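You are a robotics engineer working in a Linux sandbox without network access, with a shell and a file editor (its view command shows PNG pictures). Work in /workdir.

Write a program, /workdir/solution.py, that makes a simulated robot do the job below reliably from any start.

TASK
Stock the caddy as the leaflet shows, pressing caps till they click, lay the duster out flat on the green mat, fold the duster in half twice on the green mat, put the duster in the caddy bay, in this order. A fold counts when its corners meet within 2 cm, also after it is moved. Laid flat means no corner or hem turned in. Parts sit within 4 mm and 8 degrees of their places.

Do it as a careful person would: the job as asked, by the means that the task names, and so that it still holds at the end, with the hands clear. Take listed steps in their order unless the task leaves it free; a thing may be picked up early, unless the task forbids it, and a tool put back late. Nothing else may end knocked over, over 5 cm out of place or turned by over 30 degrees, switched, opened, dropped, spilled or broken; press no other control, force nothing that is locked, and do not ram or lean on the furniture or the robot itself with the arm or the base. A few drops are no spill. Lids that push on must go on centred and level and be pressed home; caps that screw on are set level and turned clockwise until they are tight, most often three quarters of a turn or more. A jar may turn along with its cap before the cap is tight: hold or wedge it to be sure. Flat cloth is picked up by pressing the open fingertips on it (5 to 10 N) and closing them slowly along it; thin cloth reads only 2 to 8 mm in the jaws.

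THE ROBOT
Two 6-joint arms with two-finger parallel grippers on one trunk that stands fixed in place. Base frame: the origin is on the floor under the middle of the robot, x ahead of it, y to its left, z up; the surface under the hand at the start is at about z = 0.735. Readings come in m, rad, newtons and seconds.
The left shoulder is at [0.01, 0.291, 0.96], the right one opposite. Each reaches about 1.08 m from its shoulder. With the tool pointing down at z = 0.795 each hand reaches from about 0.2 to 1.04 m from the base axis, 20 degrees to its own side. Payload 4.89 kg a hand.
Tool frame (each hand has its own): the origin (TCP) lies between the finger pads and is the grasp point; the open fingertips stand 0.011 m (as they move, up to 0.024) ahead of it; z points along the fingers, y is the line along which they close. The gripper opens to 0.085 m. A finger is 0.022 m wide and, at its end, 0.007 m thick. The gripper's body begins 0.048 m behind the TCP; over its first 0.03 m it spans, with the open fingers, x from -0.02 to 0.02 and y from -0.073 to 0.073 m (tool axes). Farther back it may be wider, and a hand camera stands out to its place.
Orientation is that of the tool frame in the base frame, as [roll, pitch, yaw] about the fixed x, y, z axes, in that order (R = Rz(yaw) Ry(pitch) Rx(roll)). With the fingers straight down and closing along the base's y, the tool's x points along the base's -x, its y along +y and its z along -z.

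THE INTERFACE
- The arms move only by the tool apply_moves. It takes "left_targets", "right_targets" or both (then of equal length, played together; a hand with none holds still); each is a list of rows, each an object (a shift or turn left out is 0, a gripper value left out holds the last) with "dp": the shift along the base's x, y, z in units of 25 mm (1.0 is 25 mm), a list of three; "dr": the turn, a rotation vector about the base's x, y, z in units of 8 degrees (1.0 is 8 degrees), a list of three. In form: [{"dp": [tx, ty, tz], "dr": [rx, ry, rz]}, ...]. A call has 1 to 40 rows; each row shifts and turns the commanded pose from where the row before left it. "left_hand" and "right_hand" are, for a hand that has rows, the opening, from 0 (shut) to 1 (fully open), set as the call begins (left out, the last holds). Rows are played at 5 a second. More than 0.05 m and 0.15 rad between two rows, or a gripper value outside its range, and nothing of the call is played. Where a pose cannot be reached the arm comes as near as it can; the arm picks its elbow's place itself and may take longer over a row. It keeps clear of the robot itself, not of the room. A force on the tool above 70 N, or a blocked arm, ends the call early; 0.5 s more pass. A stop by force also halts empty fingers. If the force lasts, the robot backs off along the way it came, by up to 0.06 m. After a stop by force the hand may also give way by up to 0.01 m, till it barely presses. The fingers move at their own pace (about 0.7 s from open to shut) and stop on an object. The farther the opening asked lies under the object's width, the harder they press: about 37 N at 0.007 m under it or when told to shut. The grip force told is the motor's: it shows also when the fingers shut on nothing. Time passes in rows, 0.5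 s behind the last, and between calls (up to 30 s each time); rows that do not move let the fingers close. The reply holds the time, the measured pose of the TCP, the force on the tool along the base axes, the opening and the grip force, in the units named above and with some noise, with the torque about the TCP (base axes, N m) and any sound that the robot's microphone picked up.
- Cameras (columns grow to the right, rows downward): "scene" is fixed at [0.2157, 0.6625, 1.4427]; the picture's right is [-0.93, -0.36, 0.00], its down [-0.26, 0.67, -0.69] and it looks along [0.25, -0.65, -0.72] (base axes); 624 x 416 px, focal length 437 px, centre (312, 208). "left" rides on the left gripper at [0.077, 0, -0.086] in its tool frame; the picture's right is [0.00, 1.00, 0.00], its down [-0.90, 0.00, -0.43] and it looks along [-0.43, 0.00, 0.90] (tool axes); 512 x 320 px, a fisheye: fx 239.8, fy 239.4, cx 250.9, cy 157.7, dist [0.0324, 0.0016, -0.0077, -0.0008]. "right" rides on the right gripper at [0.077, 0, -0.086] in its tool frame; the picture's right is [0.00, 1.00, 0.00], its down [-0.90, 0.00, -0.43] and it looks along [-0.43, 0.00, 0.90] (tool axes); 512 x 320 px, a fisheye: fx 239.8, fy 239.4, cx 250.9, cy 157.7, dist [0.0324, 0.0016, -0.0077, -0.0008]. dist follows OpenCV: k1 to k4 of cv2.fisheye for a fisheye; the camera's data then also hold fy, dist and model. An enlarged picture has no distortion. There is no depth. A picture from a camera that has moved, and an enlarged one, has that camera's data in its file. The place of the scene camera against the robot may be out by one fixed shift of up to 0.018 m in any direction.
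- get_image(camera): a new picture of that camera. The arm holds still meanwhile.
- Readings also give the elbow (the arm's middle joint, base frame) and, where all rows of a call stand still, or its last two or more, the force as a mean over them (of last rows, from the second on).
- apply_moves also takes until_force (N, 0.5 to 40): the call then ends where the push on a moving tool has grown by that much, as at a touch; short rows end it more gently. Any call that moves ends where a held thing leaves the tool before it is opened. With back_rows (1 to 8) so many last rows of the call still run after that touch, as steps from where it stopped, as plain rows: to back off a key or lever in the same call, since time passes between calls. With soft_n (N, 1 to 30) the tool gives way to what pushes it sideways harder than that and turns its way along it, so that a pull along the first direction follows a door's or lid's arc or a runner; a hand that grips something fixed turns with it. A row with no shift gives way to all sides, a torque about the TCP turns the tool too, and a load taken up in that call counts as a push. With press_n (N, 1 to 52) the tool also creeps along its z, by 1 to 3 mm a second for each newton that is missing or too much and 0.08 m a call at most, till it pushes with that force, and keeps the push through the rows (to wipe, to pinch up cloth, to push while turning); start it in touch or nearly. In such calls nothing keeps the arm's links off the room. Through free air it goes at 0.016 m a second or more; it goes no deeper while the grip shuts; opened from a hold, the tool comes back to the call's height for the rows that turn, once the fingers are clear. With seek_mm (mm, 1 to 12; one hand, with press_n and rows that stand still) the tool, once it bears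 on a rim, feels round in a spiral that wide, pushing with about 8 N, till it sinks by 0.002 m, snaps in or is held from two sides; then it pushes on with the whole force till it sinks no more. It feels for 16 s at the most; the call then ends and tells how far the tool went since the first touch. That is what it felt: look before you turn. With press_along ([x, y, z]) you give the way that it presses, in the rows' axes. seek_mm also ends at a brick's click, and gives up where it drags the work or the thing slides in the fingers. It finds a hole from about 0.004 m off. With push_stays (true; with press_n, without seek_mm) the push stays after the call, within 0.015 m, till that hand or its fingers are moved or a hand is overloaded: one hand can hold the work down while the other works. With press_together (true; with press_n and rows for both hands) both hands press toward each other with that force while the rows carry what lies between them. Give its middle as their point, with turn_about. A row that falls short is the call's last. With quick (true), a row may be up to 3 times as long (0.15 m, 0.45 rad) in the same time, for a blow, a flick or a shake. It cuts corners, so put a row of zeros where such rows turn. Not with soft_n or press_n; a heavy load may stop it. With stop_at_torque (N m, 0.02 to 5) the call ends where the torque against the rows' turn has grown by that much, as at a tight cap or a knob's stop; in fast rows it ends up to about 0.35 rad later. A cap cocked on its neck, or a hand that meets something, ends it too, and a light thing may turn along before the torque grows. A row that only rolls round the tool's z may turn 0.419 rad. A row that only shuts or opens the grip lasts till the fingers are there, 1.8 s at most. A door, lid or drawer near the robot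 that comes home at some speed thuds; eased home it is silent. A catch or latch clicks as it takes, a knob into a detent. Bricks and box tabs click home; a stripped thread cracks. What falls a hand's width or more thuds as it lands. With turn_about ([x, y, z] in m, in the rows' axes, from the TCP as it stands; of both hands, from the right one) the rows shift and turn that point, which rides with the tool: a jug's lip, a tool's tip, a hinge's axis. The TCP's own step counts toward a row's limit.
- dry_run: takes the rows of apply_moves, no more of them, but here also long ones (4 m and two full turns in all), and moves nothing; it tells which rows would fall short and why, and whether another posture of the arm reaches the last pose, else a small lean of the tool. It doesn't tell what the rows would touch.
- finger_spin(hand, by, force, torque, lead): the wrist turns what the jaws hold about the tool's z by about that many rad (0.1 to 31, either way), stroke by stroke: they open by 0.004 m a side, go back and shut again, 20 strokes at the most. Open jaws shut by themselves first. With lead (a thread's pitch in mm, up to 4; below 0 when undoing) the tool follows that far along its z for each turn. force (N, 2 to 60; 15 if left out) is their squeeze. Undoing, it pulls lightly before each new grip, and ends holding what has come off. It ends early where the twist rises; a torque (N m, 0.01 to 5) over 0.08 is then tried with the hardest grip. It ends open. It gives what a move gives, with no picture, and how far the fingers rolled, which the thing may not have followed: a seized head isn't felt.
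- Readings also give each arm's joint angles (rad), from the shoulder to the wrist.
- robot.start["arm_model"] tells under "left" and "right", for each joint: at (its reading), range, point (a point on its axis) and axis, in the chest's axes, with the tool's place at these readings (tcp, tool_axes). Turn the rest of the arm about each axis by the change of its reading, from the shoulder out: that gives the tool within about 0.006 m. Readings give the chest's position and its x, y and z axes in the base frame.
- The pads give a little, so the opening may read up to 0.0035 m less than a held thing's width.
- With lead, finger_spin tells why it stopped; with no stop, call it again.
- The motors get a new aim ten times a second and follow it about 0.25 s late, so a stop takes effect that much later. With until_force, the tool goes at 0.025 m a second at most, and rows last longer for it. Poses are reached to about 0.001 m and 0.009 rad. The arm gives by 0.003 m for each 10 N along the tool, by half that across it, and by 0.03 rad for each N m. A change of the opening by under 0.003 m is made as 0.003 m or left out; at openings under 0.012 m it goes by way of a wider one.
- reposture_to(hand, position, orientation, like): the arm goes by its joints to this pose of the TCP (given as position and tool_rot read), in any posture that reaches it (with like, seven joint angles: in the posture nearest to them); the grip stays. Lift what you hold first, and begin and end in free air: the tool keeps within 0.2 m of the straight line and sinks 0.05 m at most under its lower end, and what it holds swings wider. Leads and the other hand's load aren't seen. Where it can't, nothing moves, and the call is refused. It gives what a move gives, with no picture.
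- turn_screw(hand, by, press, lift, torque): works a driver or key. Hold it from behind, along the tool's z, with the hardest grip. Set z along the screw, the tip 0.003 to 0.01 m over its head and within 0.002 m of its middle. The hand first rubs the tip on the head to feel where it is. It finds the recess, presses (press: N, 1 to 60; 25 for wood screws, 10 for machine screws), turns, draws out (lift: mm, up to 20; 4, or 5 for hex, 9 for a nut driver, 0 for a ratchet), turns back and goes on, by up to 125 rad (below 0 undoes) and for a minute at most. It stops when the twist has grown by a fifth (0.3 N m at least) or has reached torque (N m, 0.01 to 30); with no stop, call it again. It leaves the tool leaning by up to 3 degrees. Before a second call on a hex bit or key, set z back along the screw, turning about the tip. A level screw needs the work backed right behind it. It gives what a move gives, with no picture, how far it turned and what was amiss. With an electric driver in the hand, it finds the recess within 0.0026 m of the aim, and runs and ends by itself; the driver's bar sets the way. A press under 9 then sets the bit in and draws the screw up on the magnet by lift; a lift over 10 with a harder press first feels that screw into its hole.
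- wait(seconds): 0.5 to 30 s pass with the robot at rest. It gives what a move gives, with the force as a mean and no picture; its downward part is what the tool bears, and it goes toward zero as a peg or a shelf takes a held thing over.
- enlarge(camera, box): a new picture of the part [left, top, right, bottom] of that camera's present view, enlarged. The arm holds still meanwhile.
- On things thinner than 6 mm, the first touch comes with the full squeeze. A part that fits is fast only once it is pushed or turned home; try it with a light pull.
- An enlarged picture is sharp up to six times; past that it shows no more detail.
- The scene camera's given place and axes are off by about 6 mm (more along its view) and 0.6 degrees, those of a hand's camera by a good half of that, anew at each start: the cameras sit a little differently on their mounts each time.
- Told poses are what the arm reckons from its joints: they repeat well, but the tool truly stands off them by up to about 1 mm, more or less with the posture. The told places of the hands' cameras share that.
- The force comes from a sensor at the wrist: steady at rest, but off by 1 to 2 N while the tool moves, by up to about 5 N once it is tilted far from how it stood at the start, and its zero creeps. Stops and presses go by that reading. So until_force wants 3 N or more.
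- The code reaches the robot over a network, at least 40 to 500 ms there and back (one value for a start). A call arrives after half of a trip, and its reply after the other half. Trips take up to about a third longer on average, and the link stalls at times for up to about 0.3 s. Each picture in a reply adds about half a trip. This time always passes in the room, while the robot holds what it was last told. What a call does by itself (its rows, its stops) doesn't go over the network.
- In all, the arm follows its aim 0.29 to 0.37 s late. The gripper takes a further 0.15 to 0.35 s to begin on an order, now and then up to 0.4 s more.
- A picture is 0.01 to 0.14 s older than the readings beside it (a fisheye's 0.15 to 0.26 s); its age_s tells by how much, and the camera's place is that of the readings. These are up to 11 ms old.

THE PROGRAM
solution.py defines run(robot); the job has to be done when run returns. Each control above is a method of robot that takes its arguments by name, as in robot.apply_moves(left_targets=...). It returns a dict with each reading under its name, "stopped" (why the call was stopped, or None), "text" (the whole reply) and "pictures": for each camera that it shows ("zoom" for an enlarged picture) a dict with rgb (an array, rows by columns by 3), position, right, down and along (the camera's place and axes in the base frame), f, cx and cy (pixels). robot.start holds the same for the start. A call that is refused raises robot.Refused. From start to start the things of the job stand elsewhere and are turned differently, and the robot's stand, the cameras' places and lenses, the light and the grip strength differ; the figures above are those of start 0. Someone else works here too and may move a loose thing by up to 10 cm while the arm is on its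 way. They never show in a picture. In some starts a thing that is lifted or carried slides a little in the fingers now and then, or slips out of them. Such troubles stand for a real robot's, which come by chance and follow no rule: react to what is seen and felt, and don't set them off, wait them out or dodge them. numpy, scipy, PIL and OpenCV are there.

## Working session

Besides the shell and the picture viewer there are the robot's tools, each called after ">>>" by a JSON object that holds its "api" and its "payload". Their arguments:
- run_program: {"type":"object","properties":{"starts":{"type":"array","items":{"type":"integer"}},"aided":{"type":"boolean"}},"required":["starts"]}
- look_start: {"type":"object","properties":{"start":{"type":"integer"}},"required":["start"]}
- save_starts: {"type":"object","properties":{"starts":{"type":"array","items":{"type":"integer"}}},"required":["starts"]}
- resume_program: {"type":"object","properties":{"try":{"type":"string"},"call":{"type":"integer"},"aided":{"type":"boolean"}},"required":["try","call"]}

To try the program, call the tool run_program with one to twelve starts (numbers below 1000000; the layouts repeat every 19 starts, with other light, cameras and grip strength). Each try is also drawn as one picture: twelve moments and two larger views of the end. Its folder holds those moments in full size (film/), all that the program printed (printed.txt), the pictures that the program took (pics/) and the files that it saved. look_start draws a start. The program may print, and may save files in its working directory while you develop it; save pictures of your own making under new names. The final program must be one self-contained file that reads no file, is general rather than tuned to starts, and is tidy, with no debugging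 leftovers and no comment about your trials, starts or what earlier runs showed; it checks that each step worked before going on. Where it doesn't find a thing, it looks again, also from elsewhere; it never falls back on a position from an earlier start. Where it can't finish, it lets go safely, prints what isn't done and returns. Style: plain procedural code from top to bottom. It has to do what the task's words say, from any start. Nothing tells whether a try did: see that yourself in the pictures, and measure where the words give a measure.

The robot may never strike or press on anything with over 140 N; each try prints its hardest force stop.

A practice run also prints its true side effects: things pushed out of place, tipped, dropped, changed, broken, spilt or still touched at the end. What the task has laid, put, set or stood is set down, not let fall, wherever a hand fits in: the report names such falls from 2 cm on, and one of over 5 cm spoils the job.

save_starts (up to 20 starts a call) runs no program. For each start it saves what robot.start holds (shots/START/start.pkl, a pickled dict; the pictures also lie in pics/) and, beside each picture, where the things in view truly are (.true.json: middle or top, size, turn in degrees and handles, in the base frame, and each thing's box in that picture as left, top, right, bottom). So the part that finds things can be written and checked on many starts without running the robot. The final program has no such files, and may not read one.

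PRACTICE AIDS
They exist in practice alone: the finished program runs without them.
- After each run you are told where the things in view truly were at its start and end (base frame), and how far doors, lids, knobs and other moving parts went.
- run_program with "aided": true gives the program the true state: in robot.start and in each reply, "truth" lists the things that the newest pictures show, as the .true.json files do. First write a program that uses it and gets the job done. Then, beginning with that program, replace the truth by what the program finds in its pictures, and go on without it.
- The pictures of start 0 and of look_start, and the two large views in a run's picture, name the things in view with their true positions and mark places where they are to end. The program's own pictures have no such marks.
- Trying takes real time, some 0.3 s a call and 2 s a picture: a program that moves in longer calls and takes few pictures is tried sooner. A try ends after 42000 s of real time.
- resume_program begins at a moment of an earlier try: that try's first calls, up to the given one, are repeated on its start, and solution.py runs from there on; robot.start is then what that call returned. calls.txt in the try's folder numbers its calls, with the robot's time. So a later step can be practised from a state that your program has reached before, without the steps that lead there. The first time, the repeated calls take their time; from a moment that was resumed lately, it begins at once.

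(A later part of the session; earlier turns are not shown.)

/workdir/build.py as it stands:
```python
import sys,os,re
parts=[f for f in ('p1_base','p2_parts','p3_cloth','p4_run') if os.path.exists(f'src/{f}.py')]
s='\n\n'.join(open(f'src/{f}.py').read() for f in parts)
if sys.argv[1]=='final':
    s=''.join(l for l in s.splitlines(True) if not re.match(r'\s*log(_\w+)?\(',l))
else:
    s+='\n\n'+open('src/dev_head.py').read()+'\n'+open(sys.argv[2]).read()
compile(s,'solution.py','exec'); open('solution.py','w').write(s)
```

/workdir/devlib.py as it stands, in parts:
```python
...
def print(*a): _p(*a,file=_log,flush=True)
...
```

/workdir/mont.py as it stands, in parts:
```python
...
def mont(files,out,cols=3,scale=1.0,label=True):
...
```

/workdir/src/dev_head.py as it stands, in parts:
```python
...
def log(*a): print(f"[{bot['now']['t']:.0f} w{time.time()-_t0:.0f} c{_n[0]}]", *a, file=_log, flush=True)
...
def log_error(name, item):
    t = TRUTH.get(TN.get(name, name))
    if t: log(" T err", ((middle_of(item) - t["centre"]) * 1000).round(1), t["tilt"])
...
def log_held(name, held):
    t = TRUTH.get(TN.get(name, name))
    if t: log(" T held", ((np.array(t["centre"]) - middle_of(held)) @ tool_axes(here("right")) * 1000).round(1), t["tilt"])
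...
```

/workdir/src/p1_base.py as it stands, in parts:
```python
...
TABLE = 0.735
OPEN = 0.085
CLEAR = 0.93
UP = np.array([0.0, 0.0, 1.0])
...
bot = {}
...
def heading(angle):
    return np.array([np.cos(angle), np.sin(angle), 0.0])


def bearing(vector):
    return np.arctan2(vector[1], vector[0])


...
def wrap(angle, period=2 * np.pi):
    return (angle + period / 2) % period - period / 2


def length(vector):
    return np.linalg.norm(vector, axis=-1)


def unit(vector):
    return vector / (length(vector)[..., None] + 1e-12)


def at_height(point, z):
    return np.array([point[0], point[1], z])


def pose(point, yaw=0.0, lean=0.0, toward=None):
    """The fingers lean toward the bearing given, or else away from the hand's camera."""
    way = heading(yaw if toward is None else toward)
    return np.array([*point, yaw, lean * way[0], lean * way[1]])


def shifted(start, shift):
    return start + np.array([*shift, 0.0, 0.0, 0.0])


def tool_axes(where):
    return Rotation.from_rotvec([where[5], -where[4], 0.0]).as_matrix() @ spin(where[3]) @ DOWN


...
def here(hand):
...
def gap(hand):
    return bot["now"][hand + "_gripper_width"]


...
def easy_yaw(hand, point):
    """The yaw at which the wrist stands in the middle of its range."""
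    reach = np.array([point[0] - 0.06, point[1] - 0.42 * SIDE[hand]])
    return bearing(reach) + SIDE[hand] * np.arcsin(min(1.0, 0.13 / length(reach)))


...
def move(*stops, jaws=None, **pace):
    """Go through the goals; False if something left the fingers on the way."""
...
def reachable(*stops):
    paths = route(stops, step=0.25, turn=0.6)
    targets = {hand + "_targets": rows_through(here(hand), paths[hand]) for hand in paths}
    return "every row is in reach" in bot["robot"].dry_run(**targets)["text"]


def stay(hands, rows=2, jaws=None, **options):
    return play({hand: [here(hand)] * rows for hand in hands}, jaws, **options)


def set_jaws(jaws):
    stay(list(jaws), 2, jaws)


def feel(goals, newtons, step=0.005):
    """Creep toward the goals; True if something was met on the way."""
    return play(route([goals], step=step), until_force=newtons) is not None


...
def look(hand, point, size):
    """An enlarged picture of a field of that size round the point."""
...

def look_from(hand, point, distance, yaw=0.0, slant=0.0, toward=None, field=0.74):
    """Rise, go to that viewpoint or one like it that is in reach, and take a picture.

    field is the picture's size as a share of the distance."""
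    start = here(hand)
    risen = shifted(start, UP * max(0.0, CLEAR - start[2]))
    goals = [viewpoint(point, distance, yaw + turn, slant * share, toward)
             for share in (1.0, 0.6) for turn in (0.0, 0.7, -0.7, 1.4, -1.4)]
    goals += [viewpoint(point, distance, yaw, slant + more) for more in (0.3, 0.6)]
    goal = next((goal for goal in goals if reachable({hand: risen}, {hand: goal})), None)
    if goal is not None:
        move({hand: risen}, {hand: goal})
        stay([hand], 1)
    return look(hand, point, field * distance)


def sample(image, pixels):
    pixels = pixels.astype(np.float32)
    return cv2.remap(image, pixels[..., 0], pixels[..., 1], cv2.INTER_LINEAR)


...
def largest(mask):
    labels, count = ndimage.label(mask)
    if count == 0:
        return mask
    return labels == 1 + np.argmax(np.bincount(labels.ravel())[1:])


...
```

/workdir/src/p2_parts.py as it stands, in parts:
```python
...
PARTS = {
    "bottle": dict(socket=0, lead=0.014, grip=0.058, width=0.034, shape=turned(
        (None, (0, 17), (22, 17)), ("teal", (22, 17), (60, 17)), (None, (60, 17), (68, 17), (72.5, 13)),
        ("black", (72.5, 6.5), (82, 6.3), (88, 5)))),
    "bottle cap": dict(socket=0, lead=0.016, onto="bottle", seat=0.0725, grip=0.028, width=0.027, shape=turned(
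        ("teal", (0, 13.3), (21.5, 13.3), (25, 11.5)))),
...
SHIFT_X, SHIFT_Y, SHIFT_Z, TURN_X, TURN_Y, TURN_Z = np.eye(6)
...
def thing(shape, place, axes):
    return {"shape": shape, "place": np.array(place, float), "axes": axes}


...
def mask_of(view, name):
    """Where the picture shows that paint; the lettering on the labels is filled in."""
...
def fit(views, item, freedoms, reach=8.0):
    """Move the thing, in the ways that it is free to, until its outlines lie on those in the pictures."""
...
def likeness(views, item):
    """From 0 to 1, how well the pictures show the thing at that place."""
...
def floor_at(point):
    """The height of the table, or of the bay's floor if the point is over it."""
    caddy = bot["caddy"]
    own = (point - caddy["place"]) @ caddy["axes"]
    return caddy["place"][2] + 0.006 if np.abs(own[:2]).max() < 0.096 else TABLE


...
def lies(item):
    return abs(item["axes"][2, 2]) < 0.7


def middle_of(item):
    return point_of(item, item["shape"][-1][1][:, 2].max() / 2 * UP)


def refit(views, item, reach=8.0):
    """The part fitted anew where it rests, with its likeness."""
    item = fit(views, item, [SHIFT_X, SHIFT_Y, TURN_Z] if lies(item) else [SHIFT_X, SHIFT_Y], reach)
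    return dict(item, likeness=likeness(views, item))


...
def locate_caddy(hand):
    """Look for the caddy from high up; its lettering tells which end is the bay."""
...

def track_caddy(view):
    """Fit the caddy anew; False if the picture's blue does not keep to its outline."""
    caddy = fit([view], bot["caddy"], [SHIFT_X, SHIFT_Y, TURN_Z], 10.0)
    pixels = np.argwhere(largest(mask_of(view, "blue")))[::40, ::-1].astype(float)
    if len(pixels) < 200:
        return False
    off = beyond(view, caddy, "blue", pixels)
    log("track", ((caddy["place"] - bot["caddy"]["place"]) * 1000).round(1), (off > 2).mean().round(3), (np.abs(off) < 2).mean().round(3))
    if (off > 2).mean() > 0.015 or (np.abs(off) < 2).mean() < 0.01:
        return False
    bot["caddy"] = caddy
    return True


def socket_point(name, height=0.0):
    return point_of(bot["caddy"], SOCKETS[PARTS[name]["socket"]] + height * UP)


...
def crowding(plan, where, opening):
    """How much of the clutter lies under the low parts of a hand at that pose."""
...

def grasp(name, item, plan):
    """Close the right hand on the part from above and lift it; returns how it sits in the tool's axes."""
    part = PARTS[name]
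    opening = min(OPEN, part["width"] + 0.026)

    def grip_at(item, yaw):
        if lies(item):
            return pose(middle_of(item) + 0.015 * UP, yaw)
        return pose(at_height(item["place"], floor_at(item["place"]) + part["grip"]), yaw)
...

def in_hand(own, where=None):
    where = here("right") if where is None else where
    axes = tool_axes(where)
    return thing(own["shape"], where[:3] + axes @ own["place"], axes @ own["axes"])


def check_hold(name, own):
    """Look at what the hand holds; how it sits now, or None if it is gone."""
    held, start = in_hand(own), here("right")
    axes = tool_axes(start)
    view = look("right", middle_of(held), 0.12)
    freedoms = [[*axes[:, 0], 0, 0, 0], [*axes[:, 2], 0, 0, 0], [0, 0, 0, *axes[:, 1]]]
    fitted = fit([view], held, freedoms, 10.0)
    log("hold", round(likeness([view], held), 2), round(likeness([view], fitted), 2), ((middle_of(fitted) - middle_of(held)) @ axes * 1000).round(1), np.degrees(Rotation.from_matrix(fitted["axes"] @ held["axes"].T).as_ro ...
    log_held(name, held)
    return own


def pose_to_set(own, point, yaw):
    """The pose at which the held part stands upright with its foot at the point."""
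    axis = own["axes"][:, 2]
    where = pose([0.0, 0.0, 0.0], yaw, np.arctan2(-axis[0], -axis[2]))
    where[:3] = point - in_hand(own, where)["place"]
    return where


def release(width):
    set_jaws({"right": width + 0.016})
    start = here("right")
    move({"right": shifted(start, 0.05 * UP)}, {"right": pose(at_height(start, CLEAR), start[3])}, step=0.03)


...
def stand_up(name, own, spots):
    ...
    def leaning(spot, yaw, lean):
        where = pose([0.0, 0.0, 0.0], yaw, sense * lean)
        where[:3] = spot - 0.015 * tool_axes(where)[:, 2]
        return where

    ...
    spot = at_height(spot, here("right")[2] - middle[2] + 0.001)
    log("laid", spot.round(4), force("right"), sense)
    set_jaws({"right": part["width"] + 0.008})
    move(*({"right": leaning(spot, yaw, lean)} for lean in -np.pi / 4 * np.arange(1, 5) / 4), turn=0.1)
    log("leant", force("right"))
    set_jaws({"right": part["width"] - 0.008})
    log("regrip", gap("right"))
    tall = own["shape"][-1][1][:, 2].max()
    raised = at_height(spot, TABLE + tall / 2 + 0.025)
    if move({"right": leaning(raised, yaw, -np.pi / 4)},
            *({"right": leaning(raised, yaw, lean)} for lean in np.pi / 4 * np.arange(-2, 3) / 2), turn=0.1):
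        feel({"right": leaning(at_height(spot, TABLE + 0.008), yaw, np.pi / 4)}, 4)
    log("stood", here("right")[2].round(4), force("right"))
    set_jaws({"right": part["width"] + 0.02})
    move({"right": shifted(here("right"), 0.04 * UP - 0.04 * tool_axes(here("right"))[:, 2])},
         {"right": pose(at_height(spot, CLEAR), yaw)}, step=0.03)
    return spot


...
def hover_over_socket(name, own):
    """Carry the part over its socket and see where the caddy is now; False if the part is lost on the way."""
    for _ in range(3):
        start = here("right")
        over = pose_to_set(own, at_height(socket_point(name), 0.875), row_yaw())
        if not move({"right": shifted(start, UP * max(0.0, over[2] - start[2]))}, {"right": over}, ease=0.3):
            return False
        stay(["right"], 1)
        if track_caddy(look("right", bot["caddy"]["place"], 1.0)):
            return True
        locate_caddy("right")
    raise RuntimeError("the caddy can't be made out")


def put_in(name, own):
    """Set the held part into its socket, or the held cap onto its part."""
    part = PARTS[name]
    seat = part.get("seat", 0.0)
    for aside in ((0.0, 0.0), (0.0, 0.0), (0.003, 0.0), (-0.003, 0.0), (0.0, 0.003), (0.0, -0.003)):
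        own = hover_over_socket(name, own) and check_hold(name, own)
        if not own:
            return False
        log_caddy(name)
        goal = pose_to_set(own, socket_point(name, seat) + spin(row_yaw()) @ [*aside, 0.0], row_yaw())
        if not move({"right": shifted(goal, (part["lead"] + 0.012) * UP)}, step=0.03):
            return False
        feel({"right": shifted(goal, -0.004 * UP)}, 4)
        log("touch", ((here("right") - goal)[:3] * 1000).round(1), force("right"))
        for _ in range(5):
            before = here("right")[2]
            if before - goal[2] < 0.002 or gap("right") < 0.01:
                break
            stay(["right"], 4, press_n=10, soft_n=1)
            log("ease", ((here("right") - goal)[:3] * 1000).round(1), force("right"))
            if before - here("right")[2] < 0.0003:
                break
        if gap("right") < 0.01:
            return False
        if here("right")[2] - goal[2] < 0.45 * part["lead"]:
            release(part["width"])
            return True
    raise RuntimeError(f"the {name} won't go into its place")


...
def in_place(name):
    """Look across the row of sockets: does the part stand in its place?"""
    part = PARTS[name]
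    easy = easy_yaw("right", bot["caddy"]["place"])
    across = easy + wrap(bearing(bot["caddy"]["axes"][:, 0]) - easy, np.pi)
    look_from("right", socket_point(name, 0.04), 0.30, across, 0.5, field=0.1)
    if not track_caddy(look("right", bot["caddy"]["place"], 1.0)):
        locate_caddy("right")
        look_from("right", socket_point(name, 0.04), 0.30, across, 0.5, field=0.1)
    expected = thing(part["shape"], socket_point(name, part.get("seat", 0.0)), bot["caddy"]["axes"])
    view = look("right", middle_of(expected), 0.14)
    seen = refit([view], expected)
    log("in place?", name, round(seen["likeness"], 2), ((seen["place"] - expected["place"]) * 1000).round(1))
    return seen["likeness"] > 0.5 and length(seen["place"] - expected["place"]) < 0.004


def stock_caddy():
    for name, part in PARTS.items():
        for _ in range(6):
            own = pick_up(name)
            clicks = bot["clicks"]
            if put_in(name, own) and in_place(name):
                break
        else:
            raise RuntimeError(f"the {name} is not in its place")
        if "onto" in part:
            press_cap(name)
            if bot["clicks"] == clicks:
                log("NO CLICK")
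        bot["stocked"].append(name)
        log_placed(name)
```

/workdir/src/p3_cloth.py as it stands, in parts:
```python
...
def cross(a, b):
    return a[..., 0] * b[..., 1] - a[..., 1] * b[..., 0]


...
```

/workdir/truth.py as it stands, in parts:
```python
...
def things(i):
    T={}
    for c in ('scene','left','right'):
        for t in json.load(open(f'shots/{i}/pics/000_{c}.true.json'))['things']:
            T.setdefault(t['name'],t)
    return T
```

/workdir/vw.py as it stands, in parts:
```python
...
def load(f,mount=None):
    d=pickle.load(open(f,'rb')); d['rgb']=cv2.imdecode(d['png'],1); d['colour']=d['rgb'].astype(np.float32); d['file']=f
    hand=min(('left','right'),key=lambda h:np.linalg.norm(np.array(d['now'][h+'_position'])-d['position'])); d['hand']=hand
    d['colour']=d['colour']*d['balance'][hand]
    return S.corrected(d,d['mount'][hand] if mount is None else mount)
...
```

```bash
cd /workdir && cat src/p3_cloth.py && cat src/dev_head.py && cat src/m_stock.py src/m_spread.py lg.sh
```

```text
# ---------------------------------------------------------------- seeing the duster

CLOTH = 0.296
MAT_TOP = 0.737


def view_from_above(hand, centre, size=0.52):
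    goal = pose([centre[0] + 0.04, centre[1], 1.20], lean=-0.15)
    lifted = {h: shifted(here(h), UP * max(0.0, 0.90 - here(h)[2])) for h in SIDE}
    move(lifted, {hand: goal, OTHER[hand]: parked(OTHER[hand])}, jaws={hand: OPEN})
    return look(hand, at_height(centre, MAT_TOP), size)


def duster_outline(view, centre, half=0.32, z=MAT_TOP + 0.002):
    """The duster's outline on a level plane, anticlockwise with a point every millimetre."""
    colour, places = plan_view(view, centre, half, z)
    mask = ndimage.binary_fill_holes(largest(ndimage.binary_opening(paint(colour, "yellow"), iterations=2)))
    log_picture("plan", colour)
    if mask.sum() < 4000:
        return None
    cells = max(cv2.findContours(mask.astype(np.uint8), cv2.RETR_EXTERNAL, cv2.CHAIN_APPROX_NONE)[0], key=len)[:, 0]
    rim = ndimage.gaussian_filter1d(places[cells[:, 1], cells[:, 0], :2], 1.2, axis=0, mode="wrap")
    if area(rim) < 0:
        rim = rim[::-1]
    rim = np.vstack([rim, rim[:1]])
    run = np.concatenate([[0.0], np.cumsum(length(np.diff(rim, axis=0)))])
    marks = np.arange(0.0, run[-1], 0.001)
    return np.stack([np.interp(marks, run, rim[:, 0]), np.interp(marks, run, rim[:, 1])], -1)


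def cross(a, b):
    return a[..., 0] * b[..., 1] - a[..., 1] * b[..., 0]


def area(rim):
    return cross(rim, np.roll(rim, -1, axis=0)).sum() / 2


def outline_corners(rim, arm=30):
    """Where the outline turns outward sharply: the indices, and the turns in degrees."""
    behind, ahead = rim - np.roll(rim, arm, axis=0), np.roll(rim, -arm, axis=0) - rim
    turn = np.degrees(np.arctan2(cross(behind, ahead), (behind * ahead).sum(-1)))
    peaks = np.flatnonzero((turn > 45) & (turn == ndimage.maximum_filter1d(turn, 2 * arm, mode="wrap")))
    return peaks, turn[peaks]


def stretch_of(rim, first, last):
    return rim[np.arange(first, first + (last - first) % len(rim) + 1) % len(rim)]


def bulge(points):
    return np.abs(cross(unit(points[-1] - points[0]), points - points[0])).max()


def clean_edges(rim):
    """Whole straight edges that end in two square corners, the best first, each as (start, end)."""
    peaks, _ = outline_corners(rim)
    found = []
    for first in peaks:
        for last in peaks[peaks != first]:
            edge = stretch_of(rim, first, last)
            span = length(edge[-1] - edge[0])
            if not 0.255 < span < 0.315 or len(edge) > 345 or bulge(edge) > 0.022:
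                continue
            along = unit(edge[-1] - edge[0])
            before, after = rim[first] - rim[first - 50], rim[(last + 50) % len(rim)] - rim[last]
            skew = max(abs(unit(before) @ along), abs(unit(after) @ along))
            if skew < 0.42:
                found.append((skew + 10 * bulge(edge) + 8 * abs(span - CLOTH), first, last))
    return [(rim[first], rim[last]) for _, first, last in sorted(found)]


def four_corners(rim):
    """The outline's points nearest the corners of the rectangle round it, anticlockwise."""
    box = cv2.boxPoints(cv2.minAreaRect((rim * 1000).astype(np.float32))) / 1000.0
    if area(box) < 0:
        box = box[::-1]
    outward = unit(unit(box - np.roll(box, 1, axis=0)) + unit(box - np.roll(box, -1, axis=0)))
    return np.argmax(rim @ outward.T, axis=0)


def lies_flat(rim):
    marks = four_corners(rim)
    edges = [stretch_of(rim, a, b) for a, b in zip(marks, np.roll(marks, -1))]
    spans = [length(edge[-1] - edge[0]) for edge in edges]
    log("flat?", round(area(rim) / CLOTH ** 2, 3), np.round(spans, 3), np.round([bulge(e) for e in edges], 3))
    return (area(rim) > 0.94 * CLOTH ** 2 and min(spans) > CLOTH - 0.018
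            and max(bulge(edge) for edge in edges) < 0.014)


# ---------------------------------------------------------------- pinching, hanging and laying

def holds_cloth(hand):
    return 0.0006 < gap(hand) < 0.02


def pinch(goals, opening=0.04):
    """Press the open fingertips on the cloth at these poses and close them along it."""
    hands = list(goals)
    over = {h: shifted(goals[h], UP * (0.88 - goals[h][2])) for h in hands}
    move(over, goals, jaws={h: opening for h in hands})
    for hand in hands:
        feel({hand: shifted(here(hand), UP * (0.752 - here(hand)[2]))}, 4)
    for _ in range(5):
        stay(hands, 4, press_n=7)
        log("press", [force(h)[2] for h in hands])
        if min(force(h)[2] for h in hands) > 4:
            stay(hands, 3, {h: 0.0 for h in hands}, press_n=7)
            break
    log("pinched", [gap(h) for h in hands], [round(here(h)[2], 4) for h in hands])
    return all(holds_cloth(h) for h in hands)


def let_go(hands, opening=0.04):
    set_jaws({h: opening for h in hands})
    move({h: shifted(here(h), UP * 0.08) for h in hands}, step=0.025)


def hanging_pose(hand, yaw=None):
    point = [0.52, 0.15 * SIDE[hand], 1.37]
    return pose(point, easy_yaw(hand, point) if yaw is None else yaw)


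def approach_bearing(hand):
    return -SIDE[hand] * np.radians(75)


def watching_pose(hand):
    way = approach_bearing(hand)
    return pose(hanging_pose(OTHER[hand])[:3] - 0.25 * heading(way) - 0.27 * UP, way, np.radians(65))


def hanging_shape(holder):
    """Turn the hanging duster before the other hand's camera and carve its shape out of the outlines.

    The points are given from the holder's TCP, as they would lie at a yaw of nought."""
    watcher = OTHER[holder]
    across, below = np.arange(-0.15, 0.151, 0.004), np.arange(-0.44, -0.12, 0.004)
    points = np.stack(np.meshgrid(across, across, below), -1).reshape(-1, 3)
    first = here(holder)[3]
    sense = 1 if first < hanging_pose(holder)[3] else -1
    for k in range(4):
        if not move({holder: hanging_pose(holder, first + sense * k * np.pi / 4)}, ease=0.7):
            return points[:0]
        stay([holder], 3)
        top = here(holder)
        view = look(watcher, top[:3] - 0.28 * UP, 0.38)
        mask = largest(ndimage.binary_opening(paint(view["colour"], "yellow"), iterations=2))
        grown = ndimage.binary_dilation(mask, iterations=4).astype(np.uint8)
        u, v = np.round(project(view, top[:3] + points @ spin(top[3]).T)).astype(int).T
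        points = points[grown[np.clip(v, 0, grown.shape[0] - 1), np.clip(u, 0, grown.shape[1] - 1)] > 0]
    return points


def yaw_to_offer(holder, point):
    """The holder's yaw at which that point of the hanging duster faces the other hand."""
    easy = hanging_pose(holder)[3]
    return easy + wrap(approach_bearing(OTHER[holder]) + np.pi - bearing(point) - easy)


def take_in_air(holder, point, yaw):
    """The other hand closes on a point of the hanging duster."""
    taker = OTHER[holder]
    way = approach_bearing(taker)
    target = pose(hanging_pose(holder)[:3] + spin(yaw) @ point, way, np.radians(84))
    move({holder: hanging_pose(holder, yaw), taker: shifted(target, -0.09 * heading(way))}, ease=0.7)
    stay([holder], 4)
    move({taker: target}, step=0.02)
    log_truth("before air grasp", taker)
    set_jaws({taker: 0.0})
    log("air grasp", taker, gap(taker))
    if holds_cloth(taker):
        return True
    set_jaws({taker: OPEN})
    move({taker: shifted(target, -0.09 * heading(way))}, {taker: watching_pose(taker)})
    return False


def hand_over(holder):
    """The other hand, which holds the lowest tip, rises with it, and the holder lets go."""
    taker = OTHER[holder]
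    way, back = approach_bearing(taker), approach_bearing(holder)
    top = hanging_pose(holder)
    middle = at_height(top, 0.0) - 0.14 * heading(way)
    kept = move({taker: pose(middle + 1.22 * UP, way, 1.0), holder: pose(top[:3], back, 0.15)},
                {taker: pose(middle + 1.33 * UP, way, 0.45), holder: pose(at_height(top, 1.24), back, 0.6)},
                step=0.035)
    set_jaws({holder: OPEN})
    away = shifted(here(holder), -0.05 * heading(back))
    return kept and move({taker: hanging_pose(taker, way), holder: away},
                         {taker: hanging_pose(taker, way), holder: watching_pose(holder)}, step=0.035, ease=0.5)


def stretch():
    """Draw the hands apart until the edge between them is just taut."""
    left, right = here("left"), here("right")
    way = unit(left[:3] - right[:3])
    feel({"left": shifted(left, way * (0.40 - length(left[:3] - right[:3])))}, 4)
    span = length(here("left")[:3] - here("right")[:3]) - 0.006
    log("span", round(span, 3), force("left"), force("right"), gap("left"), gap("right"))
    return span


def pair_poses(mat, along, across, z, span, twists, tip=0.0):
    """Both hands side by side over the mat, leaning in toward each other and, by tip, back."""
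    axes = spin(mat["yaw"])
    poses = {}
    for hand, side in SIDE.items():
        point = at_height(mat["centre"], z) + axes @ [along, across + side * span / 2, 0.0]
        lean = axes @ [-tip, -side * 0.42, 0.0]
        poses[hand] = np.array([*point, mat["yaw"] + twists[hand], *lean[:2]])
    return poses


def lay_out(mat, span, twists, across=0.0):
    """Both hands hold the duster up: pull it taut and draw it out over the mat from near to far."""
    if not move(pair_poses(mat, -0.16, across, 1.13, span, twists), step=0.035, ease=0.5):
        return
    span = stretch()
    log_truth("stretched", "left")
    if holds_cloth("left") and holds_cloth("right"):
        move(pair_poses(mat, -0.19, across, 1.09, span, twists), step=0.02)
        stay(list(SIDE), 3)
    move(pair_poses(mat, -0.19, across, 1.05, span, twists),
         pair_poses(mat, 0.125, across, 0.778, span, twists, 0.42), step=0.02)


def take_two_points(holder, mat):
    """From a hold anywhere on the duster to a hold on one corner and on the hem near the next."""
    for _ in range(7):
        shape = hanging_shape(holder)
        if len(shape) < 200 or not holds_cloth(holder):
            return
        depth = -shape[:, 2].min()
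        log("hangs", holder, round(depth, 3))
        log_truth("shape", holder)
        if holder == "left" and depth > 0.34:
            lobes = shape[(length(shape) > 0.22) & (length(shape) < 0.34)]
            turns = np.abs([yaw_to_offer(holder, p) - hanging_pose(holder)[3] for p in lobes])
            merit = length(lobes[:, :2]) - 0.4 * length(lobes) - (turns > 2.3)
            lobe = lobes[merit > merit.max() - 0.004].mean(0)
            log("lobe", np.round(lobe, 3), round(length(lobe), 3))
            yaw = yaw_to_offer(holder, lobe)
            if take_in_air(holder, lobe - 0.006 * heading(bearing(lobe)) + 0.016 * UP, yaw):
                twists = {"left": yaw + np.pi / 2 - approach_bearing("right"), "right": np.pi / 2}
                span = length(here("left")[:3] - here("right")[:3]) - 0.01
                level = pair_poses(mat, -0.08, -0.04, 1.22, span, twists)
                level["right"][4:] *= 2
                if move(level, step=0.035, ease=0.5):
                    lay_out(mat, span, twists, 0.02)
                return
        else:
            tip = shape[shape[:, 2] < -depth + 0.012].mean(0)
            log("tip", np.round(tip, 3))
            yaw = np.clip(yaw_to_offer(holder, tip), *(hanging_pose(holder)[3] + np.array([-2.3, 2.3])))
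            if length(tip[:2]) < 0.025:
                yaw = here(holder)[3]
            if take_in_air(holder, at_height(tip, -depth + 0.018), yaw):
                if not hand_over(holder):
                    return
                holder = OTHER[holder]


def pick_up_heap(rim, attempt):
    """Pinch the duster in its thickest part and hang it up; returns the hand that has it."""
    corner = rim.min(0) - 0.01
    mask = np.zeros((700, 700), np.uint8)
    cv2.fillPoly(mask, [np.round((rim - corner) * 1000).astype(np.int32)], 1)
    inside = cv2.distanceTransform(mask, cv2.DIST_L2, 5)
    spot = corner + np.array(np.unravel_index(inside.argmax(), inside.shape))[::-1] / 1000
    hand = "right" if spot[1] < 0.08 else "left"
    goal = pose([*spot, 0.80], 0.7 * attempt % 1.5 - 0.3)
    move({OTHER[hand]: watching_pose(OTHER[hand]), hand: shifted(goal, 0.15 * UP)}, jaws={OTHER[hand]: OPEN})
    if pinch({hand: goal}, 0.035):
        top = hanging_pose(hand, approach_bearing(hand))
        risen = pose([0.5 * (spot[0] + top[0]), 0.5 * (spot[1] + top[1]), 1.22], top[3] / 2)
        if move({hand: shifted(here(hand), 0.2 * UP)}, {hand: risen}, {hand: top}, step=0.035) and holds_cloth(hand):
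            return hand
    return None


def corner_grips(start, end):
    """Poses for pinching both corners of an edge, which runs anticlockwise round the duster."""
    along = at_height(unit(end - start), 0.0)
    inward = spin(np.pi / 2) @ along
    spots = [at_height(start, 0.772) + 0.017 * along + 0.018 * inward,
             at_height(end, 0.772) - 0.017 * along + 0.018 * inward]
    right, left = sorted(spots, key=lambda spot: spot[1])
    way = bearing(left - right)
    return {"left": pose(left, way - np.pi, 0.14), "right": pose(right, way, 0.2)}


def spread_duster(mat, heap):
    """Lay the duster flat on the mat; returns its outline."""
    rim = heap
    twists = {"left": -np.pi / 2, "right": np.pi / 2}
    for attempt in range(10):
        grips = [corner_grips(*edge) for edge in clean_edges(rim)]
        grips = [g for g in grips if abs(g["right"][3] - np.pi / 2) < 1.2]
        grips = [g for g in grips if reachable({h: shifted(g[h], 0.12 * UP) for h in g}, g)]
        log("spread", attempt, "edges", len(clean_edges(rim)), "grips", len(grips))
        if grips:
            if pinch(grips[0]):
                span = length(grips[0]["left"][:3] - grips[0]["right"][:3])
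                middle = spin(-mat["yaw"]) @ ((grips[0]["left"][:3] + grips[0]["right"][:3]) / 2 - mat["centre"])
                if move({h: shifted(here(h), 0.06 * UP) for h in SIDE},
                        pair_poses(mat, middle[0] / 2, 0.0, 1.10, span, twists), step=0.03):
                    lay_out(mat, span, twists)
        else:
            holder = pick_up_heap(rim, attempt)
            if holder:
                take_two_points(holder, mat)
        log_truth("before release", "left")
        let_go(list(SIDE))
        rim = duster_outline(view_from_above("left", mat["centre"]), mat["centre"])
        log_truth("laid", None)
        if rim is None:
            raise RuntimeError("the duster is lost")
        if lies_flat(rim):
            return rim
        if attempt >= bot.get("most", 99):
            break
    raise RuntimeError("the duster does not lie flat")
import os, time, pickle, traceback
_log = open("log.txt", "a"); _t0 = time.time(); _n = [0]
def log(*a): print(f"[{bot['now']['t']:.0f} w{time.time()-_t0:.0f} c{_n[0]}]", *a, file=_log, flush=True)
def log_picture(name, colour): cv2.imwrite(f"{name}_{_n[0]:03d}.png", np.clip(colour, 0, 255).astype(np.uint8)[..., ::-1])
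TAG = [""]
def log_view(view):
    d = {k: v for k, v in view.items() if k not in ("rgb", "colour")}
    d["png"] = cv2.imencode(".png", view["rgb"])[1]; d["tag"] = TAG[0]; d["truth"] = dict(TRUTH); d["now"] = {k: v for k, v in bot["now"].items() if k.startswith(("left_", "right_"))}
    d["mount"] = dict(bot["mount"]); d["balance"] = dict(bot["balance"])
    os.makedirs("views", exist_ok=True); pickle.dump(d, open(f"views/{_n[0]:03d}.pkl", "wb"))
TRUTH = {}
def log_truth(tag, hand):
    if not TRUTH: return
    if hand: bot["robot"].get_image(camera="scene")
    d = TRUTH.get("duster")
    if d:
        k = np.array(d["own_corners"])
        log(" T", tag, d["lies_open"], d["top_z"], np.round((k - (here(hand)[:3] if hand else 0)) * 1000).astype(int).tolist())
TN = {'bottle':'cleaner bottle','tube':'swab tube','brush':'dusting brush','blower':'air blower'}
def log_error(name, item):
    t = TRUTH.get(TN.get(name, name))
    if t: log(" T err", ((middle_of(item) - t["centre"]) * 1000).round(1), t["tilt"])
def log_caddy(name):
    t = TRUTH.get("caddy bay")
    if t: log(" T caddy", ((bot["caddy"]["place"] - t["top"]) * 1000).round(1)[:2], np.degrees(wrap(bearing(bot["caddy"]["axes"][:, 0]) - np.radians(t["yaw"] + 90))).round(1))
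def log_held(name, held):
    t = TRUTH.get(TN.get(name, name))
    if t: log(" T held", ((np.array(t["centre"]) - middle_of(held)) @ tool_axes(here("right")) * 1000).round(1), t["tilt"])
def log_placed(name):
    if not TRUTH: return
    bot["robot"].get_image(camera="right"); t = TRUTH.get(TN.get(name, name))
    log(" T placed", name, ((np.array(t["centre"]) - socket_point(name)) @ bot["caddy"]["axes"] * 1000).round(1), t["tilt"])
def startno(): return int(os.getcwd().split("start")[-1].split("_")[0])
class Spy:
    def __init__(s, r):
        s.r = r; s.start = r.start; s.Refused = r.Refused; s.seen(r.start)
    def seen(s, got):
        for t in got.get("truth") or []: TRUTH[t["name"]] = t
    def __getattr__(s, name):
        def call(**k):
            got = getattr(s.r, name)(**k); _n[0] += 1; s.seen(got)
            if got.get("stopped") and "as was asked" not in got["stopped"]: log("STOP", got["stopped"][:260])
            if name == "dry_run":
                if "every row" not in got["text"]: log("DRY", got["text"][:140])
            elif name not in ("enlarge", "get_image"):
                for l in got["text"].split("\n"):
                    if not l.startswith(("t:", "left_", "right_", "chest", "stopped", "left joints allow", "right joints allow", "stops so far")): log("TXT", l[:220])
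            return got
        return call
def begin(robot):
    robot = Spy(robot)
    lens = {h: robot.start["pictures"].get(h) or robot.get_image(camera=h)["pictures"][h] for h in SIDE}
    bot.update(robot=robot, now=robot.start if "left_position" in robot.start else robot.r.wait(seconds=0.5), lens=lens,
               survey=[], clicks=0, stocked=[], mount={h: np.zeros(6) for h in SIDE}, balance={h: np.ones(3, np.float32) for h in SIDE})
    return robot
def run(robot):
    robot = begin(robot); robot.get_image(camera="scene")
    try:
        park("left", "right")
        calibrate("right")
        stock_caddy()
    except Exception:
        log(traceback.format_exc()[-600:])
def run(robot):
    robot = begin(robot); robot.get_image(camera="scene")
    m = TRUTH["green mat"]; mat = {"centre": np.array(m["top"]), "yaw": np.radians(m["yaw"] + 90)}
    c = np.array(TRUTH["duster"]["centre"]); bot["most"] = 2
    try:
        move({"left": parked("left"), "right": pose([c[0] - 0.03, c[1], 1.0])})
        heap = duster_outline(look_closely("right", c, 0.3), c, 0.2, 0.755)
        spread_duster(mat, heap); log("FLAT")
    except Exception:
        log(traceback.format_exc()[-400:])
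#!/bin/bash
# lg.sh RUNGLOB PATTERN [maxlines]
for d in runs/$1*; do echo "== $d"; grep -E "$2" $d/log.txt | sed -E 's/np.False_/U/g; s/np.True_/L/g; s/np.float(64|32)//g; s/array//g; s/ +/ /g; s/\[ /[/g; s/ \]/]/g; s/^\[([0-9]+) w[0-9]+ (c[0-9]+)\]/\2/' | cut -c1-${W:-170} | tail -${3:-60}; done
```

```bash
cd /workdir && cat vw.py mont.py truth.py && ./lg.sh 016 'track|caddy' 12 && ls runs/016_start0/views | tail -8
```

```text
import pickle,glob,cv2,numpy as np
from mont import mont
import solution as S
def load(f,mount=None):
    d=pickle.load(open(f,'rb')); d['rgb']=cv2.imdecode(d['png'],1); d['colour']=d['rgb'].astype(np.float32); d['file']=f
    hand=min(('left','right'),key=lambda h:np.linalg.norm(np.array(d['now'][h+'_position'])-d['position'])); d['hand']=hand
    d['colour']=d['colour']*d['balance'][hand]
    return S.corrected(d,d['mount'][hand] if mount is None else mount)
def views(run,tag=''):
    return [v for v in map(load,sorted(glob.glob(f'runs/{run}/views/*.pkl'))) if v['tag'].startswith(tag)]
RUNS=[r.split('/')[-1] for r in sorted(glob.glob('runs/013_*'))]
import sys
from PIL import Image, ImageDraw
def mont(files,out,cols=3,scale=1.0,label=True):
    ims=[Image.open(f).convert('RGB') if isinstance(f,str) else Image.fromarray(f) for f in files]
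    ims=[im.resize((int(im.width*scale),int(im.height*scale)),Image.LANCZOS) if scale!=1 else im for im in ims]
    w=max(i.width for i in ims);h=max(i.height for i in ims)
    rows=(len(ims)+cols-1)//cols
    W=Image.new('RGB',(w*min(cols,len(ims)),h*rows))
    for j,im in enumerate(ims):
        if label and isinstance(files[j],str): ImageDraw.Draw(im).text((3,3),'/'.join(files[j].split('/')[-3:]).replace('/pics',''),fill=(255,0,255))
        W.paste(im,(w*(j%cols),h*(j//cols)))
    W.save(out)
if __name__=='__main__':
    mont(sys.argv[4:],sys.argv[1],int(sys.argv[2]),float(sys.argv[3]))
import json,glob,pickle
def things(i):
    T={}
    for c in ('scene','left','right'):
        for t in json.load(open(f'shots/{i}/pics/000_{c}.true.json'))['things']:
            T.setdefault(t['name'],t)
    return T
== runs/016_start0
c137 T caddy [-0.8 0.4] -0.1
c147 track [-1.1 0.6 0.] 0.0 0.022
c169 track [1.5 -0.3 0.] 0.0 0.037
c170 T caddy [-0.4 0.8] -0.2
c179 track [-1.1 0.2 0.] 0.0 0.029
c213 caddy [0.392 -0.1565 0.736] 0.9534246575342465
c224 caddy [0.3919 -0.1564 0.736] 0.947945205479452
c235 caddy [0.3921 -0.1566 0.736] 0.9465753424657535
 stock_caddy()
 File "solution.py", line 871, in stock_caddy
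 raise RuntimeError("the caddy can't be made out")
RuntimeError: the caddy can't be made out
== runs/016_start10
c122 T caddy [-1.1 0.4] -0.0
c131 track [1.3 1.6 0.] 0.0 0.039
c153 track [-0.4 -1.3 0.] 0.0 0.041
c154 T caddy [-0.2 0.6] -0.0
c163 track [0.2 1.3 0.] 0.0 0.048
c197 caddy [0.5563 -0.1008 0.736] 0.9436274509803921
c208 caddy [0.5564 -0.1011 0.736] 0.9459459459459459
c219 caddy [0.5565 -0.1009 0.736] 0.9449877750611247
 stock_caddy()
 File "solution.py", line 871, in stock_caddy
 raise RuntimeError("the caddy can't be made out")
RuntimeError: the caddy can't be made out
== runs/016_start3
c10 caddy [0.4824 -0.1013 0.736] 0.9681208053691275
c58 caddy [0.4801 -0.1011 0.736] 0.9881756756756757
c69 caddy [0.4802 -0.1008 0.736] 0.9864864864864865
c80 caddy [0.4803 -0.101 0.736] 0.9865546218487395
 stock_caddy()
 File "solution.py", line 871, in stock_caddy
 raise RuntimeError("the caddy can't be made out")
RuntimeError: the caddy can't be made out
== runs/016_start7
c10 caddy [0.3685 0.0163 0.736] 0.9768844221105528
c50 track [-0.4 -1.5 0.] 0.0 0.037
c51 T caddy [-1.1 -0.7] 0.2
c61 track [-0.8 2.5 0.] 0.0 0.016
 stock_caddy()
 File "solution.py", line 869, in stock_caddy
209.pkl
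213.pkl
216.pkl
220.pkl
224.pkl
227.pkl
231.pkl
235.pkl
```

```bash
cd /workdir && ls runs/016_start3/views | tr '\n' ' '; python3 - <<'E'
from vw import *
ims=[]
for f in ['016_start0/views/209','016_start0/views/216','016_start10/views/200','016_start3/views/061']:
    import os
    p=f'runs/{f}.pkl'
    if not os.path.exists(p): print('no',p); continue
    v=load(p); im=np.clip(v['colour'],0,255).astype(np.uint8); print(im.shape)
    ims.append(im)
mont(ims,'v/a.png',2,0.6)
E
```

```text
006.pkl 010.pkl 014.pkl 018.pkl 022.pkl 026.pkl 030.pkl 034.pkl 038.pkl 042.pkl 045.pkl 050.pkl 054.pkl 058.pkl 061.pkl 065.pkl 069.pkl 072.pkl 076.pkl 080.pkl (512, 512, 3)
(512, 512, 3)
(512, 512, 3)
(512, 512, 3)
```

View /workdir/v/a.png

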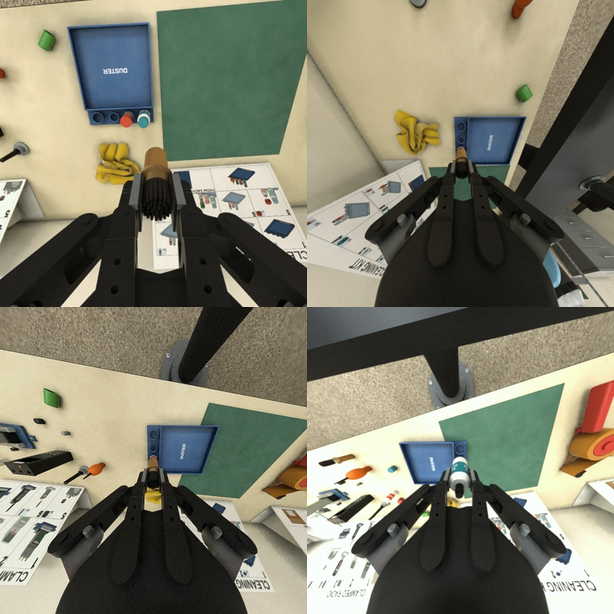

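```bash
cd /workdir && python3 - <<'E'
from truth import things
import numpy as np
N=['cleaner bottle','bottle cap','swab tube','tube cap','dusting brush','brush cap','air blower','caddy bay','green mat','duster']
for i in range(19):
    T=things(i)
    s=f'{i:2d} '
    for n in N:
        t=T.get(n)
        if t:
            c=t.get('centre',t.get('top')); s+=f"({c[0]:.2f},{c[1]:.2f})"
            if n in('caddy bay','green mat'): s+=f"{t['yaw']:.0f}"
            s+=' '
        else: s+='    --      '
    print(s)
E
./lg.sh 016_start7 'DRY' 3
```

```text
 0 (0.71,-0.31) (0.59,-0.36) (0.39,-0.35) (0.52,-0.36) (0.51,-0.31) (0.32,-0.32) (0.40,-0.48) (0.39,-0.16)-88 (0.46,0.17)-86 (0.69,-0.18) 
 1 (0.50,-0.41) (0.50,-0.32) (0.62,-0.46) (0.71,-0.27) (0.84,-0.27) (0.67,-0.42) (0.65,-0.35) (0.54,-0.13)-87 (0.62,0.20)-87 (0.83,-0.12) 
 2 (0.58,-0.26) (0.67,-0.33) (0.83,-0.13) (0.63,-0.39) (0.53,-0.29) (0.84,-0.26) (0.41,-0.40) (0.49,-0.05)140 (0.52,0.22)-85 (0.74,-0.09) 
 3 (0.68,-0.27) (0.47,-0.29) (0.62,-0.36) (0.69,-0.36) (0.39,-0.44) (0.83,-0.26) (0.46,-0.41) (0.48,-0.10)-8 (0.51,0.19)-84 (0.73,-0.12) 
 4 (0.69,-0.26) (0.54,-0.22) (0.33,-0.28) (0.36,-0.42) (0.37,-0.35) (0.61,-0.36) (0.32,-0.52) (0.44,-0.06)15 (0.47,0.18)-89 (0.67,-0.20) 
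 5 (0.51,-0.30) (0.70,-0.28) (0.42,-0.32) (0.58,-0.31) (0.62,-0.14) (0.74,-0.37) (0.80,-0.25) (0.47,-0.03)176 (0.61,0.23)-94 (0.77,-0.12) 
 6 (0.68,-0.19) (0.60,-0.21) (0.42,-0.16) (0.62,-0.08) (0.42,-0.25) (0.73,-0.10) (0.49,-0.19) (0.45,-0.01)1 (0.48,0.34)-84 (0.71,0.03) 
 7 (0.67,-0.21) (0.26,-0.25) (0.33,-0.25) (0.35,-0.38) (0.44,-0.38) (0.69,-0.37) (0.49,-0.30) (0.37,0.02)-139 (0.46,0.22)-91 (0.67,-0.14) 
 8 (0.55,-0.15) (0.71,-0.20) (0.62,-0.17) (0.32,-0.27) (0.50,-0.34) (0.56,-0.22) (0.40,-0.26) (0.42,0.05)-13 (0.50,0.30)-90 (0.69,-0.03) 
 9 (0.44,-0.32) (0.40,-0.27) (0.67,-0.18) (0.49,-0.41) (0.68,-0.35) (0.39,-0.18) (0.78,-0.23) (0.51,-0.01)22 (0.54,0.23)-86 (0.79,-0.12) 
10 (0.83,-0.36) (0.69,-0.34) (0.43,-0.46) (0.62,-0.52) (0.75,-0.34) (0.44,-0.56) (0.67,-0.46) (0.56,-0.10)-173 (0.59,0.13)-91 (0.78,-0.20) 
11 (0.53,-0.12) (0.40,-0.12) (0.67,-0.19) (0.34,-0.20) (0.40,-0.30) (0.76,-0.32) (0.54,-0.28) (0.43,0.07)-106 (0.54,0.27)-93 (0.69,-0.08) 
12 (0.51,-0.39) (0.57,-0.28) (0.44,-0.39) (0.73,-0.30) (0.42,-0.25) (0.64,-0.40) (0.82,-0.30) (0.49,-0.03)-133 (0.59,0.23)-91 (0.79,-0.12) 
13 (0.68,-0.17) (0.60,-0.30) (0.47,-0.29) (0.44,-0.19) (0.83,-0.24) (0.82,-0.13) (0.56,-0.20) (0.54,0.04)-172 (0.61,0.29)-84 (0.83,-0.02) 
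14 (0.71,-0.25) (0.65,-0.16) (0.53,-0.12) (0.44,-0.14) (0.60,-0.29) (0.67,-0.33) (0.46,-0.23) (0.54,0.04)19 (0.60,0.32)-88 (0.80,-0.03) 
15 (0.50,-0.37) (0.68,-0.22) (0.67,-0.41) (0.77,-0.16) (0.46,-0.32) (0.56,-0.46) (0.44,-0.25) (0.58,-0.04)65 (0.58,0.24)-84 (0.84,-0.07) 
16 (0.32,-0.41) (0.49,-0.42) (0.31,-0.28) (0.39,-0.43) (0.40,-0.34) (0.51,-0.29) (0.78,-0.40) (0.43,-0.03)-131 (0.53,0.20)-95 (0.69,-0.17) 
17 (0.71,-0.28) (0.46,-0.34) (0.42,-0.41) (0.40,-0.36) (0.54,-0.31) (0.44,-0.26) (0.32,-0.21) (0.42,-0.02)88 (0.49,0.19)-90 (0.69,-0.18) 
18 (0.71,-0.28) (0.62,-0.28) (0.50,-0.43) (0.70,-0.41) (0.56,-0.38) (0.63,-0.40) (0.44,-0.30) (0.55,-0.13)-93 (0.65,0.19)-93 (0.82,-0.19) 
== runs/016_start7
c110 DRY right hand would fall short: row 4 (row 4: the arm would meet the robot's body; short by 0.039 m and 0.0 rad; no clear posture reaches the l
c111 DRY right hand would fall short: row 6 (row 6: the arm would meet the robot's body; short by 0.041 m and 0.0 rad; no clear posture reaches the l
c112 DRY right hand would fall short: row 4 (row 4: the arm would meet the robot's body; short by 0.039 m and 0.0 rad; no clear posture reaches the l
```

```bash
cd /workdir && python3 - <<'E'
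import re
p='src/p2_parts.py'; s=open(p).read()
def rep(a,b,n=1):
    global s
    assert s.count(a)>=1,a
    s=s.replace(a,b) if n==0 else s.replace(a,b,n)
rep('''def track_caddy(view):
    """Fit the caddy anew; False if the picture's blue does not keep to its outline."""
    caddy = fit([view], bot["caddy"], [SHIFT_X, SHIFT_Y, TURN_Z], 10.0)
    pixels = np.argwhere(largest(mask_of(view, "blue")))[::40, ::-1].astype(float)
    if len(pixels) < 200:
''','''def track_caddy():
    """Look at the caddy and fit it anew; False if the picture's blue does not keep to its outline."""
    view = look("right", bot["caddy"]["place"], 0.40)
    caddy = fit([view], bot["caddy"], [SHIFT_X, SHIFT_Y, TURN_Z], 10.0)
    pixels = np.argwhere(largest(mask_of(view, "blue")))[::17, ::-1].astype(float)
    if len(pixels) < 200:
''')
rep('''        if track_caddy(look("right", bot["caddy"]["place"], 1.0)):''','''        if track_caddy():''')
rep('''    look_from("right", socket_point(name, 0.04), 0.30, across, 0.5, field=0.1)
    if not track_caddy(look("right", bot["caddy"]["place"], 1.0)):
        locate_caddy("right")
        look_from("right", socket_point(name, 0.04), 0.30, across, 0.5, field=0.1)
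''','''    go_and_face("right", socket_point(name, 0.04), 0.30, across, 0.5)
    if not track_caddy():
        locate_caddy("right")
        go_and_face("right", socket_point(name, 0.04), 0.30, across, 0.5)
''')
a=s.index('def grasp('); b=s.index('def in_hand(')
s=s[:a]+'''def grip_on(name, item, yaw, lean):
    if lies(item):
        return pose(middle_of(item) + 0.015 * UP, yaw, lean)
    return pose(at_height(item["place"], floor_at(item["place"]) + PARTS[name]["grip"]), yaw, lean)


def way_to_grip(name, item, plan, opening):
    """The least crowded yaw that is in reach, with a lean where the upright hand does not get there."""
    easy = easy_yaw("right", item["place"])
    turns = np.arange(-2.2, 2.21, 0.2)
    if lies(item):
        turns = [turn for turn in wrap(bearing(item["axes"][:, 2]) - easy + np.array([0.0, np.pi])) if abs(turn) < 2.7]
    outward = unit(at_height(item["place"] - [0.06, -0.42, 0.0], 0.0)) * (1 if length(item["place"][:2]) > 0.6 else -1)
    for slant in (0.0, 0.25, 0.45):
        ways = [(easy + turn, slant * np.sign(heading(easy + turn) @ outward)) for turn in turns
                if lies(item) or not slant or abs(heading(easy + turn) @ outward) > 0.7]
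        ways.sort(key=lambda way: crowding(plan, grip_on(name, item, *way), opening) + 0.05 * abs(way[0] - easy))
        for way in ways[:6]:
            if reachable(*({"right": shifted(grip_on(name, item, *way), rise * UP)} for rise in (0.14, 0.07, 0.0))):
                return way
    raise RuntimeError(f"the {name} is out of reach")


def grasp(name, item, plan):
    """Close the right hand on the part from above and lift it; returns how it sits in the tool's axes."""
    part = PARTS[name]
    opening = min(OPEN, part["width"] + 0.026)
    yaw, lean = way_to_grip(name, item, plan, opening)
    move({"right": raised(grip_on(name, item, yaw, lean), 0.90)}, jaws={"right": opening})
    stay(["right"], 1)
    item = refit([look("right", middle_of(item), 0.13)], item)
    log("hover", name, round(item["likeness"], 2), "yaw", round(yaw, 1), lean, "crowd", crowding(plan, grip_on(name, item, yaw, lean), opening).round(2))
    log_error(name, item)
    if item["likeness"] < 0.5:
        return None
    if lies(item):
        yaw += wrap(bearing(item["axes"][:, 2]) - yaw, np.pi)
    goal = grip_on(name, item, yaw, lean)
    move({"right": raised(goal, goal[2] + (0.9 - goal[2]) * 0.7)}, step=0.02)
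    there = not feel({"right": goal}, 5) and refit([look("right", middle_of(item), 0.12)], item)
    log("down", there and (round(there["likeness"], 2), ((there["place"] - item["place"]) * 1000).round(1)))
    if there and there["likeness"] > 0.45 and length(there["place"] - item["place"]) < 0.004:
        set_jaws({"right": part["width"] - 0.008})
        log("gripped", gap("right"), bot["now"]["right_grip_force"])
        if abs(gap("right") - part["width"]) < 0.0045:
            start = here("right")
            axes = tool_axes(start)
            own = thing(item["shape"], (item["place"] - start[:3]) @ axes * [1, 0, 1], axes.T @ item["axes"])
            kept = move({"right": shifted(start, 0.02 * UP)}, {"right": shifted(start, 0.135 * UP)}, step=0.03)
            return own if kept else None
    set_jaws({"right": opening})
    move({"right": raised(here("right"), CLEAR)})
    return None


'''+s[b:]
a=s.index('def check_hold('); b=s.index('def pose_to_set(')
s=s[:a]+'''def check_hold(name, own):
    """Look at what the hand holds; how it sits now, if it has clearly slid or swung between the pads."""
    held, start = in_hand(own), here("right")
    axes = tool_axes(start)
    view = look("right", middle_of(held), 0.12)
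    swing = [*np.cross(axes[:, 1], held["place"] - start[:3]) * 20, *axes[:, 1]]
    best, merit = held, likeness([view], held) + 0.04
    for freedoms, doubt in (([-SHIFT_Z], 0.0), ([-SHIFT_Z, swing], 0.08)):
        fitted = fit([view], held, freedoms, 10.0)
        log("hold", round(likeness([view], held), 2), round(likeness([view], fitted), 2), ((middle_of(fitted) - middle_of(held)) @ axes * 1000).round(1), np.degrees(Rotation.from_matrix(fitted["axes"] @ held["axes"].T).as_rotvec() @ axes[:, 1]).round(1), gap("right"))
        if likeness([view], fitted) - doubt > merit:
            best, merit = fitted, likeness([view], fitted)
    log_held(name, held)
    return thing(own["shape"], (best["place"] - start[:3]) @ axes, axes.T @ best["axes"])


'''+s[b:]
rep('''    move({"right": shifted(start, 0.05 * UP)}, {"right": pose(at_height(start, CLEAR), start[3])}, step=0.03)''','''    move({"right": shifted(start, 0.05 * UP)}, {"right": raised(start, CLEAR)}, step=0.03)''')
rep('''            stay(["right"], 4, press_n=10, soft_n=1)''','''            stay(["right"], 4, press_n=10, soft_n=1, press_along=[0.0, 0.0, -1.0])''')
rep('''    raised = at_height(spot, TABLE + tall / 2 + 0.025)
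    if move({"right": leaning(raised, yaw, -np.pi / 4)},
            *({"right": leaning(raised, yaw, lean)} for lean''','''    aloft = at_height(spot, TABLE + tall / 2 + 0.025)
    if move({"right": leaning(aloft, yaw, -np.pi / 4)},
            *({"right": leaning(aloft, yaw, lean)} for lean''')
rep('''            if bot["clicks"] == clicks:
                log("NO CLICK")
''','''            log("CLICKS", bot["clicks"] - clicks)
''')
open(p,'w').write(s)
p='src/p1_base.py'; s=open(p).read()
rep('''def tool_axes(''','''def raised(where, z):
    return np.array([where[0], where[1], z, *where[3:]])


def tool_axes(''')
rep('''def look_from(hand, point, distance, yaw=0.0, slant=0.0, toward=None, field=0.74):
    """Rise, go to that viewpoint or one like it that is in reach, and take a picture.

    field is the picture's size as a share of the distance."""
    start = here(hand)
    risen = shifted(start, UP * max(0.0, CLEAR - start[2]))
''','''def go_and_face(hand, point, distance, yaw=0.0, slant=0.0, toward=None):
    """Rise, and go to that viewpoint or one like it that is in reach."""
    risen = raised(here(hand), max(CLEAR, here(hand)[2]))
''')
rep('''        stay([hand], 1)
    return look(hand, point, field * distance)
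''','''        stay([hand], 1)


def look_from(hand, point, distance, yaw=0.0, slant=0.0, toward=None, field=0.74):
    """A picture from that viewpoint; field is its size as a share of the distance."""
    go_and_face(hand, point, distance, yaw, slant, toward)
    return look(hand, point, field * distance)
''')
open(p,'w').write(s)
E
python3 build.py dev src/m_stock.py
```

```text
(no output)
```

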